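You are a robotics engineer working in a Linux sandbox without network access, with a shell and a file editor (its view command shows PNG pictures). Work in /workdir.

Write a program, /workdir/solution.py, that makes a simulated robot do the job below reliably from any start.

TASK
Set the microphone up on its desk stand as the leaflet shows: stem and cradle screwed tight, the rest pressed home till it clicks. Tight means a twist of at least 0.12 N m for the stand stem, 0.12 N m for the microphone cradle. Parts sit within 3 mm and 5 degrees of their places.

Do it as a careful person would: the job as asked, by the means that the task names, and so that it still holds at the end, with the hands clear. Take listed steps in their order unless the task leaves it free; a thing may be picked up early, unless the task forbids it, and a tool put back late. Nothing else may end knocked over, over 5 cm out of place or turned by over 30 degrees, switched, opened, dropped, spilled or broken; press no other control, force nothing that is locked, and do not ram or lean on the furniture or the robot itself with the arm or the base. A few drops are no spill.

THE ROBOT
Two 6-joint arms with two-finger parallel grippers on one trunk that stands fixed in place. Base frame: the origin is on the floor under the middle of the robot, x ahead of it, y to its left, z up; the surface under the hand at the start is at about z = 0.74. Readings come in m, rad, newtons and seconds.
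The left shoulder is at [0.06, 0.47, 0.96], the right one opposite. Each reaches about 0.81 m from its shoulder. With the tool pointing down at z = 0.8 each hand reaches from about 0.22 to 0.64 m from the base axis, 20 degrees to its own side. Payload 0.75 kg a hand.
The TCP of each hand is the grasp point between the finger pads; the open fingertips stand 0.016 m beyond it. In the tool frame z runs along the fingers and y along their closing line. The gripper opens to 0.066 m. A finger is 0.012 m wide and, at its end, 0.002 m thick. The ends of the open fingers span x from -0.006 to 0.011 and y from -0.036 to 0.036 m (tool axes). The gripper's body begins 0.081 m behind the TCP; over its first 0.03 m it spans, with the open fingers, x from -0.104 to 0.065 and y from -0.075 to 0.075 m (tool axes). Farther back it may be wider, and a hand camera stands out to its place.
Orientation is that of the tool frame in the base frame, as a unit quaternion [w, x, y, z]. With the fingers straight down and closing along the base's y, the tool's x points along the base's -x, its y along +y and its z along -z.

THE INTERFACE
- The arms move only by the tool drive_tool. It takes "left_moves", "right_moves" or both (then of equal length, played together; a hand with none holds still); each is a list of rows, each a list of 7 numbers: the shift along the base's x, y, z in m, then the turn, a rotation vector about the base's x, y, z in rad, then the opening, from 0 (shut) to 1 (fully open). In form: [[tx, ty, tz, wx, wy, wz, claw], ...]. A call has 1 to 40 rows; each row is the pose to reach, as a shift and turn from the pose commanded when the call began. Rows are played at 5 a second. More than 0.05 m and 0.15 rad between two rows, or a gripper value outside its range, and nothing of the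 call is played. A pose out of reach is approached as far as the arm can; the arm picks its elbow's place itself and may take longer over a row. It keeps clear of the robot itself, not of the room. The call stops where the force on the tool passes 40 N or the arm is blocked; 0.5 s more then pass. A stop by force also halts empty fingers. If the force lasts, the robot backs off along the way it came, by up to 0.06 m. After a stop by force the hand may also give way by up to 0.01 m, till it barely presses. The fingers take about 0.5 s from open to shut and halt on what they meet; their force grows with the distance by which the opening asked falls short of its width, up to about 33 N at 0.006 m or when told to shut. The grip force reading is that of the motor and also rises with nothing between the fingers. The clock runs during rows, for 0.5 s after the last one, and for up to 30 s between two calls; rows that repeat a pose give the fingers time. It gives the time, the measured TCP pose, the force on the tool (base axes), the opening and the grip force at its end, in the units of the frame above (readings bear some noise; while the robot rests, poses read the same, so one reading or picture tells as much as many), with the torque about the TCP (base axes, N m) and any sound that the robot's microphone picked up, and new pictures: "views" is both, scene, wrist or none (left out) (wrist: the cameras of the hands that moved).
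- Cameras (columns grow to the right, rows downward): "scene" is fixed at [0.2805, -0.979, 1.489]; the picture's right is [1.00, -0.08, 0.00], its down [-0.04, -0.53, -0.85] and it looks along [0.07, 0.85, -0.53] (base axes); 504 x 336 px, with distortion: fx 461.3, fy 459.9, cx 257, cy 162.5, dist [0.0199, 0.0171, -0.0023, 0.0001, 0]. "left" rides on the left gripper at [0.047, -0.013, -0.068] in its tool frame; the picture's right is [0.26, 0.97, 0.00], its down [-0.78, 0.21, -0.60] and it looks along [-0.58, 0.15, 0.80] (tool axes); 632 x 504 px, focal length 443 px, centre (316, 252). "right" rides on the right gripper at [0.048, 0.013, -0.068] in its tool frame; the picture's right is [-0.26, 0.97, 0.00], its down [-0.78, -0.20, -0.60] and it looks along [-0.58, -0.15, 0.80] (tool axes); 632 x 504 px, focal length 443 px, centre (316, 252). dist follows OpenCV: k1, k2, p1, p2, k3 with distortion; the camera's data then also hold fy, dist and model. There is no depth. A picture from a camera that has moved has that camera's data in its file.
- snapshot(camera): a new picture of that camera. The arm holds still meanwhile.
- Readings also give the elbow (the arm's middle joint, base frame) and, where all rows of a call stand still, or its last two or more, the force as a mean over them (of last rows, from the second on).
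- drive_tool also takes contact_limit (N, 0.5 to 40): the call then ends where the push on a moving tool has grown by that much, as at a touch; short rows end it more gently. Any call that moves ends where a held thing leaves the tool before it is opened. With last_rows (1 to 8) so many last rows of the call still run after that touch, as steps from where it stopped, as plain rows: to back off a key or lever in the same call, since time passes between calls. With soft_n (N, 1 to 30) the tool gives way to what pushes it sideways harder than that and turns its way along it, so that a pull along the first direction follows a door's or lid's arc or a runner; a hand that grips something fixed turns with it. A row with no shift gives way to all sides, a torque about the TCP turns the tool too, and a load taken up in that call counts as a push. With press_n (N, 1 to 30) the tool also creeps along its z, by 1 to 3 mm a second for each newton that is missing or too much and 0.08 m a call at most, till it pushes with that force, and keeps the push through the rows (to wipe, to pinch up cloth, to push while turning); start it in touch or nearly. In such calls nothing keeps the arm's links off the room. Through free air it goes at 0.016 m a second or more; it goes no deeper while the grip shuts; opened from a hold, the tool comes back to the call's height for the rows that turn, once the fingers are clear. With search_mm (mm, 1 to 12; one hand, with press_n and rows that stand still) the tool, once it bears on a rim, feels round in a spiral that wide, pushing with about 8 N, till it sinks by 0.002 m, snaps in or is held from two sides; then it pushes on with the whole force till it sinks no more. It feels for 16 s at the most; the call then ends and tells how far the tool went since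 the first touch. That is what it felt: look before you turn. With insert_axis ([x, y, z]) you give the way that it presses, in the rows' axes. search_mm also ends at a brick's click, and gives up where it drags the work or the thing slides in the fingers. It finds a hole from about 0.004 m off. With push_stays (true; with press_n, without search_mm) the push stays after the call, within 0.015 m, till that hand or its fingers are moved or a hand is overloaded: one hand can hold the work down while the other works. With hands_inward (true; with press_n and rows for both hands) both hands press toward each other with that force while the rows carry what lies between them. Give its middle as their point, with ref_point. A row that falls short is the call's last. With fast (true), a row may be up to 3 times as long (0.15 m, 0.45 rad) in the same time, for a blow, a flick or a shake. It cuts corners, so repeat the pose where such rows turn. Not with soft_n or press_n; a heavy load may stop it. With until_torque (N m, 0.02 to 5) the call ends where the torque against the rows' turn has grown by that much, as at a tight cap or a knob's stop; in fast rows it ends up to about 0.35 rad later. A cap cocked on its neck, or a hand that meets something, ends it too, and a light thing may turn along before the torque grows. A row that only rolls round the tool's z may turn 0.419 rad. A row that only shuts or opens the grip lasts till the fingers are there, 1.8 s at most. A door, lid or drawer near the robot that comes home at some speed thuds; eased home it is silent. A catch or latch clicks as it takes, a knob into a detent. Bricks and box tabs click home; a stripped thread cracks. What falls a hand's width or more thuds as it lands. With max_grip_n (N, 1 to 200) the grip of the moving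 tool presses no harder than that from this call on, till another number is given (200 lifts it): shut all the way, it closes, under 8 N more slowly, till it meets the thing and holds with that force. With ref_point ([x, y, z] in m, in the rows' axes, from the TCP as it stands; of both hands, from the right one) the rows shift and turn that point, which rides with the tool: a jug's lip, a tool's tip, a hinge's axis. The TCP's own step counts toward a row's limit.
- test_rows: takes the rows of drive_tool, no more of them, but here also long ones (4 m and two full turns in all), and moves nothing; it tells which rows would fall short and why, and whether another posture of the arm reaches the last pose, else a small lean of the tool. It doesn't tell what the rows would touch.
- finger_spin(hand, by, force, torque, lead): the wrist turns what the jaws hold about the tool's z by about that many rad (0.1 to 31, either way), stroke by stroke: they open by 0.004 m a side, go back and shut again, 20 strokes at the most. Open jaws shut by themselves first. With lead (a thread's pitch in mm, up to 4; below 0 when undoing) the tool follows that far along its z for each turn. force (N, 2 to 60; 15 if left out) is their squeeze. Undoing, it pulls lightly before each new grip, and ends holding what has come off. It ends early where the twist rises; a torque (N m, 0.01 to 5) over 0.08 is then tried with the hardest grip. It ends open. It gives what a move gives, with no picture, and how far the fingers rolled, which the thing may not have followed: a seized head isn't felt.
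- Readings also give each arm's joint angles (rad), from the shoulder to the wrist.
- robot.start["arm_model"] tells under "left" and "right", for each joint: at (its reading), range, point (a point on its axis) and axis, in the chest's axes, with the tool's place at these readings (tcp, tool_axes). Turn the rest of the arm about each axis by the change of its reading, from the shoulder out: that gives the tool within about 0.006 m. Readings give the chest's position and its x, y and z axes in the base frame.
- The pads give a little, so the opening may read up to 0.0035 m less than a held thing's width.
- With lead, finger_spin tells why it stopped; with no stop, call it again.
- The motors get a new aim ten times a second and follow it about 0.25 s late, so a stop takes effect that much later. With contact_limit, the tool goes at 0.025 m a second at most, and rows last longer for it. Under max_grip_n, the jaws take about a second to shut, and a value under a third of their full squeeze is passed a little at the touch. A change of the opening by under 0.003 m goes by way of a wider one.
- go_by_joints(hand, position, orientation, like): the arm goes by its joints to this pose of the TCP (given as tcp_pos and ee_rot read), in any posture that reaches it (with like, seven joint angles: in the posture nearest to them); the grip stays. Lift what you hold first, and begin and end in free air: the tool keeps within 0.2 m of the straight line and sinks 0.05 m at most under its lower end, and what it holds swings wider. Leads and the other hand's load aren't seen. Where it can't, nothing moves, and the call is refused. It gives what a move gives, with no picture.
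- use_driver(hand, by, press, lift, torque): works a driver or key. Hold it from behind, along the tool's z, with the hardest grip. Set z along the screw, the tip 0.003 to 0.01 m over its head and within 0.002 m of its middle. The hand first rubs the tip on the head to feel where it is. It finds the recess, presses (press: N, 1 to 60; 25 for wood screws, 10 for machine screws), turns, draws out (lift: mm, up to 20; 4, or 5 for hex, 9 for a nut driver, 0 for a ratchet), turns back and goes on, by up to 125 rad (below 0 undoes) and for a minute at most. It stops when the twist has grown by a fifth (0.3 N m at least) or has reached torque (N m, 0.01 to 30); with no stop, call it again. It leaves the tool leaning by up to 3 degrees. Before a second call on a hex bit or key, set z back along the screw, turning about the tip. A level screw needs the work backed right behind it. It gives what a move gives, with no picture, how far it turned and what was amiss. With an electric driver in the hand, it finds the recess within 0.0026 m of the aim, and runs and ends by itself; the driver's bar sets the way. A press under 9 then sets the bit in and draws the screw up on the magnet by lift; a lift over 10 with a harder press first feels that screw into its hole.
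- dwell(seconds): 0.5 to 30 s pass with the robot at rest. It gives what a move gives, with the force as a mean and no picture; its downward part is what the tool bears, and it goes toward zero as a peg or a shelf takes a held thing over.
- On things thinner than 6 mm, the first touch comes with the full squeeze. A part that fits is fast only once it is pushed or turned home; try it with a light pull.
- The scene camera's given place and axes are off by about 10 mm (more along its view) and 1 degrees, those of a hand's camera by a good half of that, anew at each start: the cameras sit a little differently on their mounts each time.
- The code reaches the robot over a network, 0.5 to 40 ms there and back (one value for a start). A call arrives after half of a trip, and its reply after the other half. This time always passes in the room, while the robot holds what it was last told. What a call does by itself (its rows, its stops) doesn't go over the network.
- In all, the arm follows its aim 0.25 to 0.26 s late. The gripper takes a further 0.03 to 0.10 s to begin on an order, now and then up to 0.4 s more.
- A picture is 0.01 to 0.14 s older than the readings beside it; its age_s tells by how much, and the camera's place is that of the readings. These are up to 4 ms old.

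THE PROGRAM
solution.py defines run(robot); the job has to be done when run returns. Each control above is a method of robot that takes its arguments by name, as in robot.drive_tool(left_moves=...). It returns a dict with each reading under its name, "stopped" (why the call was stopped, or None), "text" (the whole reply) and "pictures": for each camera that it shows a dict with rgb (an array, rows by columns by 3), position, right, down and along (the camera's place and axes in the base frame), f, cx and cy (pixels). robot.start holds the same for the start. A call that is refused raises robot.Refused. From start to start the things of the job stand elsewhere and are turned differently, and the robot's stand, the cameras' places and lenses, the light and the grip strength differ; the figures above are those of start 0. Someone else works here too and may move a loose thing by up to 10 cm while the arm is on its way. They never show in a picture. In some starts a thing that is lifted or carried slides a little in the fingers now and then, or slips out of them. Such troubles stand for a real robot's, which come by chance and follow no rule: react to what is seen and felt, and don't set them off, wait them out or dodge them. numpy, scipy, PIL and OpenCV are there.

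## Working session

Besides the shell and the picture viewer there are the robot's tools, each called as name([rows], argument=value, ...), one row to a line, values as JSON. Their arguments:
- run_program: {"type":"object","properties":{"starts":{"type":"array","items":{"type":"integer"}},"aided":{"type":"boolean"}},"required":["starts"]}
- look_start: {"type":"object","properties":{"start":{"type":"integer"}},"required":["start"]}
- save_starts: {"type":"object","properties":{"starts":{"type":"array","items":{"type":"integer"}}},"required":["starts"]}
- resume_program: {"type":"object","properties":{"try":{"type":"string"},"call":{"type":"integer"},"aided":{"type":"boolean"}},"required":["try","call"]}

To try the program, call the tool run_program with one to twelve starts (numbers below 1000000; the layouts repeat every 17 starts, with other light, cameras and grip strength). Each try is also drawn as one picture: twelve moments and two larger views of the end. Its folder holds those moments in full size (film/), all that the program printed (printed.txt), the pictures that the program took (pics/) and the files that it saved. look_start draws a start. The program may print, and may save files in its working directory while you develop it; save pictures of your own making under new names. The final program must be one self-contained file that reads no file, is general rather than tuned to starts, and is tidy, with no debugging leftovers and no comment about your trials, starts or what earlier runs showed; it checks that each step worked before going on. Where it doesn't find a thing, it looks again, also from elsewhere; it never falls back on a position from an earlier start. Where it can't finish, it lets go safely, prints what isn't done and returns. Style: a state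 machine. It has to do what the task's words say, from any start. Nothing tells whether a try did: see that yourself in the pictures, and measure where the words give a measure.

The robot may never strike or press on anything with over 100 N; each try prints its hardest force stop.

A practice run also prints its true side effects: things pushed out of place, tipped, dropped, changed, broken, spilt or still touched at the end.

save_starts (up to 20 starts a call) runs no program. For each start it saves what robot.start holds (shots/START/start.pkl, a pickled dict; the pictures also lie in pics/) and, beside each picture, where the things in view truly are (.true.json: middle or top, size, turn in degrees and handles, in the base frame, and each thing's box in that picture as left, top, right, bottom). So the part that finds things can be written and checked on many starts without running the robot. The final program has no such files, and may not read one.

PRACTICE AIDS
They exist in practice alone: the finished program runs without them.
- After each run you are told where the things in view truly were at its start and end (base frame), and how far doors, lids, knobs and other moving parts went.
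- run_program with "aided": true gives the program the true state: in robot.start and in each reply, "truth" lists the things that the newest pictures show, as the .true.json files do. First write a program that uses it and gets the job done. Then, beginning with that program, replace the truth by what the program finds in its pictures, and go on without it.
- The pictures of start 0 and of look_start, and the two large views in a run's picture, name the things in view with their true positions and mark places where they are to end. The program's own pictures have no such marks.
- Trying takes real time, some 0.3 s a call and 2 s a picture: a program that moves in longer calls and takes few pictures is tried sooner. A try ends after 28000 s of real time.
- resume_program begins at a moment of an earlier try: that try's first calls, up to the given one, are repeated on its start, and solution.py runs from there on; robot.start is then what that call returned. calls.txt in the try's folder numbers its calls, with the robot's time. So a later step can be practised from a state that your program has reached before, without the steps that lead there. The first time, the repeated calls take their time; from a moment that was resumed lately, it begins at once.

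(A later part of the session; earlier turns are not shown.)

run_program(starts=[129,130,131,132,133,134,135,136,137])

```text
start 129: the program ran to its end; ended at 827 s after 449 calls; force stops 0; side effects: none; picture: runs/068_start129/film.png
truly, at the start (base frame, m): stand stem middle [0.576, 0.062, 0.78], turned -5.0 degrees; microphone cradle middle [0.562, -0.182, 0.763], turned -75.0 degrees; microphone body middle [0.379, -0.181, 0.799], turned 117.0 degrees; mesh grille middle [0.305, -0.075, 0.766], turned -112.0 degrees; pop shield middle [0.425, 0.097, 0.869], turned -60.0 degrees; new valve middle [0.45, 0.22, 0.791], turned -90.0 degrees; thumb nut middle [0.456, 0.327, 0.892], turned -90.0 degrees; shield holder middle [0.425, 0.097, 0.752], turned -60.0 degrees; valve holder middle [0.45, 0.22, 0.751], turned -90.0 degrees; stand base middle [0.44, -0.078, 0.758], turned -90.0 degrees; valve guard middle [0.456, 0.395, 0.859], turned -90.0 degrees; milky valve middle [0.456, 0.369, 0.828], turned -90.0 degrees; preamp gain knob middle [0.413, 0.331, 0.764], turned to -140.0 degrees (shut -140.0, open 140.0); thumb nut middle [0.456, 0.463, 0.892], turned -90.0 degrees; valve preamp middle [0.48, 0.395, 0.817], turned -90.0 degrees
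truly, at the end (base frame, m): stand stem middle [0.437, -0.074, 0.801], turned 31.0 degrees; microphone cradle middle [0.437, -0.074, 0.854], turned -42.0 degrees; microphone body middle [0.437, -0.074, 0.91], turned 160.0 degrees; mesh grille middle [0.437, -0.074, 0.962], turned -72.0 degrees; pop shield middle [0.435, -0.134, 0.882], turned -91.0 degrees; thumb nut middle [0.456, 0.463, 0.892], turned -90.0 degrees; valve guard middle [0.456, 0.395, 0.859], turned -90.0 degrees; thumb nut middle [0.456, 0.327, 0.892], turned -90.0 degrees; milky valve middle [0.456, 0.369, 0.828], turned -90.0 degrees; cassette album middle [0.435, -0.435, 0.774], turned -22.0 degrees; preamp gain knob middle [0.413, 0.331, 0.764], turned to -140.0 degrees (shut -140.0, open 140.0); valve preamp middle [0.48, 0.395, 0.817], turned -90.0 degrees; brown mailer left lid wing middle [0.451, -0.575, 0.741], turned to 0.0 degrees (shut 90.0, open 0.0); scrap tray middle [0.47, 0.575, 0.754], turned -88.0 degrees
truly, parts that move: preamp gain knob turns from -140 (shut) to 140 (open) degrees: -140 at the start, -140 to -140 on the way, -140 at the end; brown mailer left lid wing turns from 90 (shut) to 0 (open) degrees: 0 at the start, 0 to 0 on the way, 0 at the end; brown mailer left inner wall turns from 90 (shut) to 0 (open) degrees: 0 at the start, 0 to 0 on the way, 0 at the end; brown mailer lid turns from 90 (shut) to 0 (open) degrees: -0 at the start, -0 to -0 on the way, -0 at the end; brown mailer left wall top turns from 90 (shut) to 0 (open) degrees: 0 at the start, 0 to 0 on the way, 0 at the end; brown mailer left outer wall turns from 90 (shut) to 0 (open) degrees: -0 at the start, -0 to -0 on the way, -0 at the end; brown mailer left front ear turns from 90 (shut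) to 0 (open) degrees: -0 at the start, -0 to -0 on the way, -0 at the end; brown mailer left back ear turns from 90 (shut) to 0 (open) degrees: 0 at the start, 0 to 0 on the way, 0 at the end
Trouble: the grille is not where it was
The microphone is set up.

start 130: the program ran to its end; ended at 822 s after 476 calls; force stops 0; side effects: none; picture: runs/068_start130/film.png
truly, at the start (base frame, m): stand stem middle [0.336, -0.197, 0.78], turned 71.0 degrees; microphone cradle middle [0.588, -0.213, 0.763], turned -63.0 degrees; microphone body middle [0.443, -0.204, 0.799], turned -64.0 degrees; mesh grille middle [0.575, 0.024, 0.766], turned -119.0 degrees; pop shield middle [0.447, 0.076, 0.869], turned -7.0 degrees; new valve middle [0.45, 0.22, 0.791], turned -90.0 degrees; shield holder middle [0.447, 0.076, 0.752], turned -7.0 degrees; thumb nut middle [0.456, 0.327, 0.892], turned -90.0 degrees; valve holder middle [0.45, 0.22, 0.751], turned -90.0 degrees; stand base middle [0.44, -0.078, 0.758], turned -90.0 degrees; milky valve middle [0.456, 0.369, 0.828], turned -90.0 degrees; valve guard middle [0.456, 0.395, 0.859], turned -90.0 degrees; preamp gain knob middle [0.413, 0.331, 0.764], turned to -140.0 degrees (shut -140.0, open 140.0); cassette album middle [0.435, -0.435, 0.774], turned -22.0 degrees; valve middle [0.456, 0.421, 0.828], turned -90.0 degrees; valve preamp middle [0.48, 0.395, 0.817], turned -90.0 degrees
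truly, at the end (base frame, m): stand stem middle [0.438, -0.069, 0.801], turned 73.0 degrees; microphone cradle middle [0.438, -0.069, 0.854], turned -67.0 degrees; microphone body middle [0.438, -0.069, 0.91], turned -12.0 degrees; mesh grille middle [0.438, -0.069, 0.962], turned -94.0 degrees; pop shield middle [0.44, -0.129, 0.882], turned -88.0 degrees; thumb nut middle [0.456, 0.463, 0.892], turned -90.0 degrees; valve guard middle [0.456, 0.395, 0.859], turned -90.0 degrees; thumb nut middle [0.456, 0.327, 0.892], turned -90.0 degrees; valve middle [0.456, 0.421, 0.828], turned -90.0 degrees; milky valve middle [0.456, 0.369, 0.828], turned -90.0 degrees; cassette album middle [0.435, -0.435, 0.774], turned -22.0 degrees; preamp gain knob middle [0.413, 0.331, 0.764], turned to -140.0 degrees (shut -140.0, open 140.0); valve preamp middle [0.48, 0.395, 0.817], turned -90.0 degrees; scrap tray middle [0.47, 0.575, 0.754], turned -88.0 degrees; brown mailer left lid wing middle [0.451, -0.575, 0.741], turned to 0.0 degrees (shut 90.0, open 0.0); new valve middle [0.45, 0.22, 0.791], turned -90.0 degrees
truly, parts that move: preamp gain knob turns from -140 (shut) to 140 (open) degrees: -140 at the start, -140 to -140 on the way, -140 at the end; brown mailer left inner wall turns from 90 (shut) to 0 (open) degrees: 0 at the start, 0 to 0 on the way, 0 at the end; brown mailer left lid wing turns from 90 (shut) to 0 (open) degrees: 0 at the start, 0 to 0 on the way, 0 at the end; brown mailer left back ear turns from 90 (shut) to 0 (open) degrees: 0 at the start, 0 to 0 on the way, 0 at the end; brown mailer left wall top turns from 90 (shut) to 0 (open) degrees: 0 at the start, 0 to 0 on the way, 0 at the end; brown mailer left outer wall turns from 90 (shut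) to 0 (open) degrees: -0 at the start, -0 to -0 on the way, -0 at the end; brown mailer lid turns from 90 (shut) to 0 (open) degrees: -0 at the start, -0 to -0 on the way, -0 at the end; brown mailer left front ear turns from 90 (shut) to 0 (open) degrees: -0 at the start, -0 to -0 on the way, -0 at the end
The microphone is set up.

start 131: the program ran to its end; ended at 784 s after 442 calls; force stops 0; side effects: none; picture: runs/068_start131/film.png
truly, at the start (base frame, m): stand stem middle [0.315, 0.055, 0.78], turned -27.0 degrees; microphone cradle middle [0.561, -0.055, 0.763], turned -27.0 degrees; microphone body middle [0.483, 0.14, 0.799], turned 121.0 degrees; mesh grille middle [0.292, 0.14, 0.766], turned 41.0 degrees; pop shield middle [0.451, 0.211, 0.869], turned -67.0 degrees; thumb nut middle [0.456, 0.427, 0.892], turned -90.0 degrees; new valve middle [0.45, 0.32, 0.791], turned -90.0 degrees; valve guard middle [0.456, 0.495, 0.859], turned -90.0 degrees; milky valve middle [0.456, 0.469, 0.828], turned -90.0 degrees; valve holder middle [0.45, 0.32, 0.751], turned -90.0 degrees; stand base middle [0.44, 0.022, 0.758], turned -90.0 degrees; thumb nut middle [0.456, 0.563, 0.892], turned -90.0 degrees; shield holder middle [0.451, 0.211, 0.752], turned -67.0 degrees; preamp gain knob middle [0.413, 0.431, 0.764], turned to -140.0 degrees (shut -140.0, open 140.0); valve middle [0.456, 0.521, 0.828], turned -90.0 degrees; valve preamp middle [0.48, 0.495, 0.817], turned -90.0 degrees
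truly, at the end (base frame, m): stand stem middle [0.433, 0.037, 0.801], turned -36.0 degrees; microphone cradle middle [0.433, 0.037, 0.854], turned -31.0 degrees; microphone body middle [0.433, 0.037, 0.91], turned 27.0 degrees; mesh grille middle [0.433, 0.037, 0.962], turned 117.0 degrees; pop shield middle [0.434, -0.023, 0.882], turned -90.0 degrees; thumb nut middle [0.456, 0.427, 0.892], turned -90.0 degrees; valve guard middle [0.456, 0.495, 0.859], turned -90.0 degrees; brown mailer left outer wall middle [0.265, -0.454, 0.741], turned to -0.0 degrees (shut 90.0, open 0.0); brown mailer left wall top middle [0.265, -0.413, 0.741], turned to 0.0 degrees (shut 90.0, open 0.0); brown mailer left back ear middle [0.358, -0.47, 0.741], turned to 0.0 degrees (shut 90.0, open 0.0); preamp gain knob middle [0.413, 0.431, 0.764], turned to -140.0 degrees (shut -140.0, open 140.0); brown mailer middle [0.265, -0.58, 0.741], turned -90.0 degrees; brown mailer left inner wall middle [0.265, -0.373, 0.741], turned to 0.0 degrees (shut 90.0, open 0.0); brown mailer back wall middle [0.359, -0.58, 0.741], turned to -0.0 degrees (shut 90.0, open 0.0); brown mailer front wall middle [0.171, -0.58, 0.741], turned to -0.0 degrees (shut 90.0, open 0.0); new valve middle [0.45, 0.32, 0.791], turned -90.0 degrees
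truly, parts that move: preamp gain knob turns from -140 (shut) to 140 (open) degrees: -140 at the start, -140 to -140 on the way, -140 at the end; brown mailer left lid wing turns from 90 (shut) to 0 (open) degrees: 0 at the start, 0 to 0 on the way, 0 at the end; brown mailer left back ear turns from 90 (shut) to 0 (open) degrees: 0 at the start, 0 to 0 on the way, 0 at the end; brown mailer lid turns from 90 (shut) to 0 (open) degrees: -0 at the start, -0 to -0 on the way, -0 at the end; brown mailer tuck flap turns from 90 (shut) to 0 (open) degrees: -0 at the start, -0 to -0 on the way, -0 at the end; brown mailer back wall turns from 90 (shut) to 0 (open) degrees: -0 at the start, -0 to -0 on the way, -0 at the end; brown mailer left inner wall turns from 90 (shut) to 0 (open) degrees: 0 at the start, 0 to 0 on the way, 0 at the end; brown mailer left wall top turns from 90 (shut) to 0 (open) degrees: 0 at the start, 0 to 0 on the way, 0 at the end
The microphone is set up.

start 132: the program ran to its end; ended at 805 s after 463 calls; force stops 0; side effects: none; picture: runs/068_start132/film.png
truly, at the start (base frame, m): stand stem middle [0.441, -0.124, 0.78], turned -164.0 degrees; microphone cradle middle [0.367, -0.112, 0.763], turned 107.0 degrees; microphone body middle [0.596, -0.134, 0.799], turned -121.0 degrees; mesh grille middle [0.341, 0.177, 0.766], turned 114.0 degrees; pop shield middle [0.501, 0.163, 0.869], turned -22.0 degrees; cassette album middle [0.435, -0.335, 0.774], turned -22.0 degrees; thumb nut middle [0.456, 0.427, 0.892], turned -90.0 degrees; new valve middle [0.45, 0.32, 0.791], turned -90.0 degrees; brown mailer left inner wall middle [0.265, -0.373, 0.741], turned to 0.0 degrees (shut 90.0, open 0.0);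 stand base middle [0.44, 0.022, 0.758], turned -90.0 degrees; shield holder middle [0.501, 0.163, 0.752], turned -22.0 degrees; valve holder middle [0.45, 0.32, 0.751], turned -90.0 degrees; brown mailer left wall top middle [0.265, -0.413, 0.741], turned to 0.0 degrees (shut 90.0, open 0.0); valve guard middle [0.456, 0.495, 0.859], turned -90.0 degrees; milky valve middle [0.456, 0.469, 0.828], turned -90.0 degrees; brown mailer left outer wall middle [0.265, -0.454, 0.741], turned to -0.0 degrees (shut 90.0, open 0.0)
truly, at the end (base frame, m): stand stem middle [0.436, 0.032, 0.801], turned -147.0 degrees; microphone cradle middle [0.436, 0.032, 0.854], turned 80.0 degrees; pop shield middle [0.438, -0.028, 0.882], turned -89.0 degrees; thumb nut middle [0.456, 0.427, 0.892], turned -90.0 degrees; valve guard middle [0.456, 0.495, 0.859], turned -90.0 degrees; brown mailer left outer wall middle [0.265, -0.454, 0.741], turned to -0.0 degrees (shut 90.0, open 0.0); brown mailer left wall top middle [0.265, -0.413, 0.741], turned to 0.0 degrees (shut 90.0, open 0.0); brown mailer left back ear middle [0.358, -0.47, 0.741], turned to 0.0 degrees (shut 90.0, open 0.0); brown mailer left inner wall middle [0.265, -0.373, 0.741], turned to 0.0 degrees (shut 90.0, open 0.0); brown mailer back wall middle [0.359, -0.58, 0.741], turned to -0.0 degrees (shut 90.0, open 0.0); cassette album middle [0.435, -0.335, 0.774], turned -22.0 degrees; brown mailer left lid wing middle [0.451, -0.475, 0.741], turned to 0.0 degrees (shut 90.0, open 0.0); valve preamp middle [0.48, 0.495, 0.817], turned -90.0 degrees; brown mailer lid middle [0.451, -0.58, 0.741], turned to -0.0 degrees (shut 90.0, open 0.0); valve holder middle [0.45, 0.32, 0.751], turned -90.0 degrees
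truly, parts that move: brown mailer left inner wall turns from 90 (shut) to 0 (open) degrees: 0 at the start, 0 to 0 on the way, 0 at the end; brown mailer left wall top turns from 90 (shut) to 0 (open) degrees: 0 at the start, 0 to 0 on the way, 0 at the end; brown mailer left outer wall turns from 90 (shut) to 0 (open) degrees: -0 at the start, -0 to -0 on the way, -0 at the end; preamp gain knob turns from -140 (shut) to 140 (open) degrees: -140 at the start, -140 to -140 on the way, -140 at the end; brown mailer left back ear turns from 90 (shut) to 0 (open) degrees: 0 at the start, 0 to 0 on the way, 0 at the end; brown mailer left lid wing turns from 90 (shut) to 0 (open) degrees: 0 at the start, 0 to 0 on the way, 0 at the end; brown mailer back wall turns from 90 (shut) to 0 (open) degrees: -0 at the start, -0 to -0 on the way, -0 at the end; brown mailer lid turns from 90 (shut) to 0 (open) degrees: -0 at the start, -0 to -0 on the way, -0 at the end
The microphone is set up.

start 133: the program ran to its end; ended at 773 s after 462 calls; force stops 0; side effects: none; picture: runs/068_start133/film.png
truly, at the start (base frame, m): stand stem middle [0.571, 0.233, 0.78], turned -68.0 degrees; microphone cradle middle [0.364, -0.009, 0.763], turned -68.0 degrees; microphone body middle [0.558, -0.108, 0.799], turned 34.0 degrees; mesh grille middle [0.59, 0.077, 0.766], turned -131.0 degrees; pop shield middle [0.426, 0.204, 0.869], turned -43.0 degrees; shield holder middle [0.426, 0.204, 0.752], turned -43.0 degrees; new valve middle [0.5, 0.37, 0.791], turned -90.0 degrees; thumb nut middle [0.506, 0.477, 0.892], turned -90.0 degrees; stand base middle [0.49, 0.072, 0.758], turned -90.0 degrees; valve holder middle [0.5, 0.37, 0.751], turned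 -90.0 degrees; valve guard middle [0.506, 0.545, 0.859], turned -90.0 degrees; milky valve middle [0.506, 0.519, 0.828], turned -90.0 degrees; preamp gain knob middle [0.463, 0.481, 0.764], turned to -140.0 degrees (shut -140.0, open 140.0); brown mailer left inner wall middle [0.315, -0.323, 0.741], turned to 0.0 degrees (shut 90.0, open 0.0); cassette album middle [0.485, -0.285, 0.774], turned -22.0 degrees; valve middle [0.506, 0.571, 0.828], turned -90.0 degrees
truly, at the end (base frame, m): stand stem middle [0.486, 0.084, 0.801], turned -90.0 degrees; microphone cradle middle [0.486, 0.084, 0.854], turned -49.0 degrees; microphone body middle [0.486, 0.084, 0.91], turned 121.0 degrees; mesh grille middle [0.486, 0.084, 0.962], turned -71.0 degrees; pop shield middle [0.486, 0.024, 0.882], turned -91.0 degrees; thumb nut middle [0.506, 0.477, 0.892], turned -90.0 degrees; valve guard middle [0.506, 0.545, 0.859], turned -90.0 degrees; thumb nut middle [0.506, 0.613, 0.892], turned -90.0 degrees; brown mailer middle [0.315, -0.53, 0.741], turned -90.0 degrees; milky valve middle [0.506, 0.519, 0.828], turned -90.0 degrees; brown mailer left outer wall middle [0.315, -0.404, 0.741], turned to -0.0 degrees (shut 90.0, open 0.0); brown mailer left wall top middle [0.315, -0.363, 0.741], turned to 0.0 degrees (shut 90.0, open 0.0); brown mailer back wall middle [0.409, -0.53, 0.741], turned to -0.0 degrees (shut 90.0, open 0.0); brown mailer left back ear middle [0.408, -0.42, 0.741], turned to 0.0 degrees (shut 90.0, open 0.0); preamp gain knob middle [0.463, 0.481, 0.764], turned to -140.0 degrees (shut -140.0, open 140.0); brown mailer left inner wall middle [0.315, -0.323, 0.741], turned to 0.0 degrees (shut 90.0, open 0.0)
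truly, parts that move: preamp gain knob turns from -140 (shut) to 140 (open) degrees: -140 at the start, -140 to -140 on the way, -140 at the end; brown mailer left inner wall turns from 90 (shut) to 0 (open) degrees: 0 at the start, 0 to 0 on the way, 0 at the end; brown mailer left lid wing turns from 90 (shut) to 0 (open) degrees: 0 at the start, 0 to 0 on the way, 0 at the end; brown mailer left back ear turns from 90 (shut) to 0 (open) degrees: 0 at the start, 0 to 0 on the way, 0 at the end; brown mailer lid turns from 90 (shut) to 0 (open) degrees: -0 at the start, -0 to -0 on the way, -0 at the end; brown mailer back wall turns from 90 (shut) to 0 (open) degrees: -0 at the start, -0 to -0 on the way, -0 at the end; brown mailer tuck flap turns from 90 (shut) to 0 (open) degrees: -0 at the start, -0 to -0 on the way, -0 at the end; brown mailer left outer wall turns from 90 (shut) to 0 (open) degrees: -0 at the start, -0 to -0 on the way, -0 at the end
The microphone is set up.

start 134: the program ran to its end; ended at 851 s after 476 calls; force stops 0; side effects: none; picture: runs/068_start134/film.png
truly, at the start (base frame, m): stand stem middle [0.411, 0.193, 0.78], turned -175.0 degrees; microphone cradle middle [0.62, -0.135, 0.763], turned 4.0 degrees; microphone body middle [0.353, -0.167, 0.799], turned 84.0 degrees; mesh grille middle [0.351, 0.084, 0.766], turned 113.0 degrees; pop shield middle [0.51, 0.17, 0.869], turned -35.0 degrees; thumb nut middle [0.506, 0.377, 0.892], turned -90.0 degrees; new valve middle [0.5, 0.27, 0.791], turned -90.0 degrees; shield holder middle [0.51, 0.17, 0.752], turned -35.0 degrees; valve holder middle [0.5, 0.27, 0.751], turned -90.0 degrees; stand base middle [0.49, -0.028, 0.758], turned -90.0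 degrees; valve guard middle [0.506, 0.445, 0.859], turned -90.0 degrees; preamp gain knob middle [0.463, 0.381, 0.764], turned to -140.0 degrees (shut -140.0, open 140.0)
truly, at the end (base frame, m): stand stem middle [0.454, -0.057, 0.801], turned 116.0 degrees; microphone cradle middle [0.454, -0.057, 0.854], turned 10.0 degrees; microphone body middle [0.454, -0.057, 0.91], turned 38.0 degrees; mesh grille middle [0.454, -0.057, 0.962], turned 73.0 degrees; pop shield middle [0.449, -0.117, 0.882], turned -96.0 degrees; valve guard middle [0.506, 0.445, 0.859], turned -90.0 degrees; thumb nut middle [0.506, 0.377, 0.892], turned -90.0 degrees; brown mailer left wall top middle [0.315, -0.463, 0.741], turned to 0.0 degrees (shut 90.0, open 0.0); brown mailer left outer wall middle [0.315, -0.504, 0.741], turned to -0.0 degrees (shut 90.0, open 0.0); brown mailer left inner wall middle [0.315, -0.423, 0.741], turned to 0.0 degrees (shut 90.0, open 0.0); brown mailer left back ear middle [0.408, -0.52, 0.741], turned to 0.0 degrees (shut 90.0, open 0.0); cassette album middle [0.485, -0.385, 0.774], turned -22.0 degrees; brown mailer back wall middle [0.409, -0.63, 0.741], turned to -0.0 degrees (shut 90.0, open 0.0); valve preamp middle [0.53, 0.445, 0.817], turned -90.0 degrees; brown mailer left lid wing middle [0.501, -0.525, 0.741], turned to 0.0 degrees (shut 90.0, open 0.0)
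truly, parts that move: preamp gain knob turns from -140 (shut) to 140 (open) degrees: -140 at the start, -140 to -140 on the way, -140 at the end; brown mailer left inner wall turns from 90 (shut) to 0 (open) degrees: 0 at the start, 0 to 0 on the way, 0 at the end; brown mailer left wall top turns from 90 (shut) to 0 (open) degrees: 0 at the start, 0 to 0 on the way, 0 at the end; brown mailer left back ear turns from 90 (shut) to 0 (open) degrees: 0 at the start, 0 to 0 on the way, 0 at the end; brown mailer left outer wall turns from 90 (shut) to 0 (open) degrees: -0 at the start, -0 to -0 on the way, -0 at the end; brown mailer left front ear turns from 90 (shut) to 0 (open) degrees: -0 at the start, -0 to -0 on the way, -0 at the end; brown mailer back wall turns from 90 (shut) to 0 (open) degrees: -0 at the start, -0 to -0 on the way, -0 at the end; brown mailer lid turns from 90 (shut) to 0 (open) degrees: -0 at the start, -0 to -0 on the way, -0 at the end
Trouble: the cradle is not where it was
The microphone is set up.

start 135: the program ran to its end; ended at 876 s after 494 calls; force stops 0; side effects: none; picture: runs/068_start135/film.png
truly, at the start (base frame, m): stand stem middle [0.376, 0.161, 0.78], turned -131.0 degrees; microphone cradle middle [0.429, -0.163, 0.763], turned -44.0 degrees; microphone body middle [0.593, -0.066, 0.799], turned -178.0 degrees; mesh grille middle [0.501, 0.185, 0.766], turned 65.0 degrees; pop shield middle [0.484, 0.084, 0.869], turned -76.0 degrees; thumb nut middle [0.456, 0.377, 0.892], turned -90.0 degrees; new valve middle [0.45, 0.27, 0.791], turned -90.0 degrees; valve guard middle [0.456, 0.445, 0.859], turned -90.0 degrees; valve holder middle [0.45, 0.27, 0.751], turned -90.0 degrees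; preamp gain knob middle [0.413, 0.381, 0.764], turned to -140.0 degrees (shut -140.0, open 140.0); stand base middle [0.44, -0.028, 0.758], turned -90.0 degrees; shield holder middle [0.484, 0.084, 0.752], turned -76.0 degrees; cassette album middle [0.435, -0.385, 0.774], turned -22.0 degrees; valve preamp middle [0.48, 0.445, 0.817], turned -90.0 degrees; brown mailer left inner wall middle [0.265, -0.423, 0.741], turned to 0.0 degrees (shut 90.0, open 0.0); brown mailer left wall top middle [0.265, -0.463, 0.741], turned to 0.0 degrees (shut 90.0, open 0.0)
truly, at the end (base frame, m): stand stem middle [0.433, -0.031, 0.801], turned 163.0 degrees; microphone cradle middle [0.433, -0.031, 0.854], turned -14.0 degrees; microphone body middle [0.433, -0.031, 0.91], turned -157.0 degrees; mesh grille middle [0.433, -0.031, 0.962], turned 120.0 degrees; pop shield middle [0.432, -0.091, 0.882], turned -91.0 degrees; valve guard middle [0.456, 0.445, 0.859], turned -90.0 degrees; thumb nut middle [0.456, 0.377, 0.892], turned -90.0 degrees; brown mailer left wall top middle [0.265, -0.463, 0.741], turned to 0.0 degrees (shut 90.0, open 0.0); brown mailer left outer wall middle [0.265, -0.504, 0.741], turned to -0.0 degrees (shut 90.0, open 0.0); brown mailer left inner wall middle [0.265, -0.423, 0.741], turned to 0.0 degrees (shut 90.0, open 0.0); brown mailer left front ear middle [0.172, -0.52, 0.741], turned to -0.0 degrees (shut 90.0, open 0.0); cassette album middle [0.435, -0.385, 0.774], turned -22.0 degrees; brown mailer middle [0.265, -0.63, 0.741], turned -90.0 degrees; valve preamp middle [0.48, 0.445, 0.817], turned -90.0 degrees; brown mailer front wall middle [0.171, -0.63, 0.741], turned to -0.0 degrees (shut 90.0, open 0.0); brown mailer back wall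 middle [0.359, -0.63, 0.741], turned to -0.0 degrees (shut 90.0, open 0.0)
truly, parts that move: preamp gain knob turns from -140 (shut) to 140 (open) degrees: -140 at the start, -140 to -140 on the way, -140 at the end; brown mailer left inner wall turns from 90 (shut) to 0 (open) degrees: 0 at the start, 0 to 0 on the way, 0 at the end; brown mailer left wall top turns from 90 (shut) to 0 (open) degrees: 0 at the start, 0 to 0 on the way, 0 at the end; brown mailer left lid wing turns from 90 (shut) to 0 (open) degrees: 0 at the start, 0 to 0 on the way, 0 at the end; brown mailer left back ear turns from 90 (shut) to 0 (open) degrees: 0 at the start, 0 to 0 on the way, 0 at the end; brown mailer lid turns from 90 (shut) to 0 (open) degrees: -0 at the start, -0 to -0 on the way, -0 at the end; brown mailer tuck flap turns from 90 (shut) to 0 (open) degrees: -0 at the start, -0 to -0 on the way, -0 at the end; brown mailer back wall turns from 90 (shut) to 0 (open) degrees: -0 at the start, -0 to -0 on the way, -0 at the end
Trouble: the grille is not where it was
The microphone is set up.

start 136: the program ran to its end; ended at 799 s after 455 calls; force stops 0; side effects: none; picture: runs/068_start136/film.png
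truly, at the start (base frame, m): stand stem middle [0.481, 0.239, 0.78], turned -10.0 degrees; microphone cradle middle [0.312, -0.148, 0.763], turned 145.0 degrees; microphone body middle [0.344, -0.064, 0.799], turned 163.0 degrees; mesh grille middle [0.54, 0.062, 0.766], turned -33.0 degrees; pop shield middle [0.413, 0.164, 0.869], turned -58.0 degrees; thumb nut middle [0.456, 0.427, 0.892], turned -90.0 degrees; new valve middle [0.45, 0.32, 0.791], turned -90.0 degrees; shield holder middle [0.413, 0.164, 0.752], turned -58.0 degrees; valve holder middle [0.45, 0.32, 0.751], turned -90.0 degrees; valve guard middle [0.456, 0.495, 0.859], turned -90.0 degrees; milky valve middle [0.456, 0.469, 0.828], turned -90.0 degrees; preamp gain knob middle [0.413, 0.431, 0.764], turned to -140.0 degrees (shut -140.0, open 140.0); stand base middle [0.44, 0.022, 0.758], turned -90.0 degrees; valve middle [0.456, 0.521, 0.828], turned -90.0 degrees; valve preamp middle [0.48, 0.495, 0.817], turned -90.0 degrees
truly, at the end (base frame, m): stand stem middle [0.429, 0.044, 0.801], turned 123.0 degrees; microphone cradle middle [0.429, 0.044, 0.854], turned -173.0 degrees; microphone body middle [0.429, 0.044, 0.91], turned -165.0 degrees; mesh grille middle [0.429, 0.044, 0.962], turned 23.0 degrees; pop shield middle [0.431, -0.016, 0.882], turned -88.0 degrees; thumb nut middle [0.456, 0.427, 0.892], turned -90.0 degrees; thumb nut middle [0.456, 0.563, 0.892], turned -90.0 degrees; valve guard middle [0.456, 0.495, 0.859], turned -90.0 degrees; milky valve middle [0.456, 0.469, 0.828], turned -90.0 degrees; valve middle [0.456, 0.521, 0.828], turned -90.0 degrees; brown mailer left outer wall middle [0.265, -0.454, 0.741], turned to -0.0 degrees (shut 90.0, open 0.0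); brown mailer left wall top middle [0.265, -0.413, 0.741], turned to 0.0 degrees (shut 90.0, open 0.0); brown mailer left back ear middle [0.358, -0.47, 0.741], turned to 0.0 degrees (shut 90.0, open 0.0); brown mailer left inner wall middle [0.265, -0.373, 0.741], turned to 0.0 degrees (shut 90.0, open 0.0); brown mailer back wall middle [0.359, -0.58, 0.741], turned to -0.0 degrees (shut 90.0, open 0.0); new valve middle [0.45, 0.32, 0.791], turned -90.0 degrees
truly, parts that move: preamp gain knob turns from -140 (shut) to 140 (open) degrees: -140 at the start, -140 to -140 on the way, -140 at the end; brown mailer left back ear turns from 90 (shut) to 0 (open) degrees: 0 at the start, 0 to 0 on the way, 0 at the end; brown mailer left lid wing turns from 90 (shut) to 0 (open) degrees: 0 at the start, 0 to 0 on the way, 0 at the end; brown mailer left inner wall turns from 90 (shut) to 0 (open) degrees: 0 at the start, 0 to 0 on the way, 0 at the end; brown mailer lid turns from 90 (shut) to 0 (open) degrees: -0 at the start, -0 to -0 on the way, -0 at the end; brown mailer left outer wall turns from 90 (shut) to 0 (open) degrees: -0 at the start, -0 to -0 on the way, -0 at the end; brown mailer left wall top turns from 90 (shut) to 0 (open) degrees: 0 at the start, 0 to 0 on the way, 0 at the end; brown mailer left front ear turns from 90 (shut) to 0 (open) degrees: -0 at the start, -0 to -0 on the way, -0 at the end
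The microphone is set up.

start 137: the program ran to its end; ended at 760 s after 445 calls; force stops 0; side effects: none; picture: runs/068_start137/film.png
truly, at the start (base frame, m): stand stem middle [0.409, 0.164, 0.78], turned 84.0 degrees; microphone cradle middle [0.286, 0.028, 0.763], turned 50.0 degrees; microphone body middle [0.293, -0.108, 0.799], turned 72.0 degrees; mesh grille middle [0.528, 0.168, 0.766], turned 5.0 degrees; pop shield middle [0.578, 0.093, 0.869], turned -68.0 degrees; stand base middle [0.44, 0.022, 0.758], turned -90.0 degrees; thumb nut middle [0.456, 0.427, 0.892], turned -90.0 degrees; new valve middle [0.45, 0.32, 0.791], turned -90.0 degrees; cassette album middle [0.435, -0.335, 0.774], turned -22.0 degrees; valve holder middle [0.45, 0.32, 0.751], turned -90.0 degrees; valve guard middle [0.456, 0.495, 0.859], turned -90.0 degrees; milky valve middle [0.456, 0.469, 0.828], turned -90.0 degrees; shield holder middle [0.578, 0.093, 0.752], turned -68.0 degrees; preamp gain knob middle [0.413, 0.431, 0.764], turned to -140.0 degrees (shut -140.0, open 140.0); brown mailer left inner wall middle [0.265, -0.373, 0.741], turned to 0.0 degrees (shut 90.0, open 0.0); valve middle [0.456, 0.521, 0.828], turned -90.0 degrees
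truly, at the end (base frame, m): stand stem middle [0.436, 0.037, 0.801], turned 90.0 degrees; microphone cradle middle [0.436, 0.037, 0.854], turned 66.0 degrees; microphone body middle [0.436, 0.037, 0.91], turned 107.0 degrees; mesh grille middle [0.436, 0.037, 0.962], turned -45.0 degrees; pop shield middle [0.438, -0.023, 0.882], turned -86.0 degrees; thumb nut middle [0.456, 0.427, 0.892], turned -90.0 degrees; valve guard middle [0.456, 0.495, 0.859], turned -90.0 degrees; milky valve middle [0.456, 0.469, 0.828], turned -90.0 degrees; brown mailer left outer wall middle [0.265, -0.454, 0.741], turned to -0.0 degrees (shut 90.0, open 0.0); brown mailer left wall top middle [0.265, -0.413, 0.741], turned to 0.0 degrees (shut 90.0, open 0.0); brown mailer left front ear middle [0.172, -0.47, 0.741], turned to -0.0 degrees (shut 90.0, open 0.0); preamp gain knob middle [0.413, 0.431, 0.764], turned to -140.0 degrees (shut -140.0, open 140.0); brown mailer left back ear middle [0.358, -0.47, 0.741], turned to 0.0 degrees (shut 90.0, open 0.0); brown mailer middle [0.265, -0.58, 0.741], turned -90.0 degrees; brown mailer left inner wall middle [0.265, -0.373, 0.741], turned to 0.0 degrees (shut 90.0, open 0.0); brown mailer front wall middle [0.171, -0.58, 0.741], turned to -0.0 degrees (shut 90.0, open 0.0)
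truly, parts that move: preamp gain knob turns from -140 (shut) to 140 (open) degrees: -140 at the start, -140 to -140 on the way, -140 at the end; brown mailer left inner wall turns from 90 (shut) to 0 (open) degrees: 0 at the start, 0 to 0 on the way, 0 at the end; brown mailer left lid wing turns from 90 (shut) to 0 (open) degrees: 0 at the start, 0 to 0 on the way, 0 at the end; brown mailer left wall top turns from 90 (shut) to 0 (open) degrees: 0 at the start, 0 to 0 on the way, 0 at the end; brown mailer left outer wall turns from 90 (shut) to 0 (open) degrees: -0 at the start, -0 to -0 on the way, -0 at the end; brown mailer back wall turns from 90 (shut) to 0 (open) degrees: -0 at the start, -0 to -0 on the way, -0 at the end; brown mailer left front ear turns from 90 (shut) to 0 (open) degrees: -0 at the start, -0 to -0 on the way, -0 at the end; brown mailer front wall turns from 90 (shut) to 0 (open) degrees: -0 at the start, -0 to -0 on the way, -0 at the end
The microphone is set up.
```

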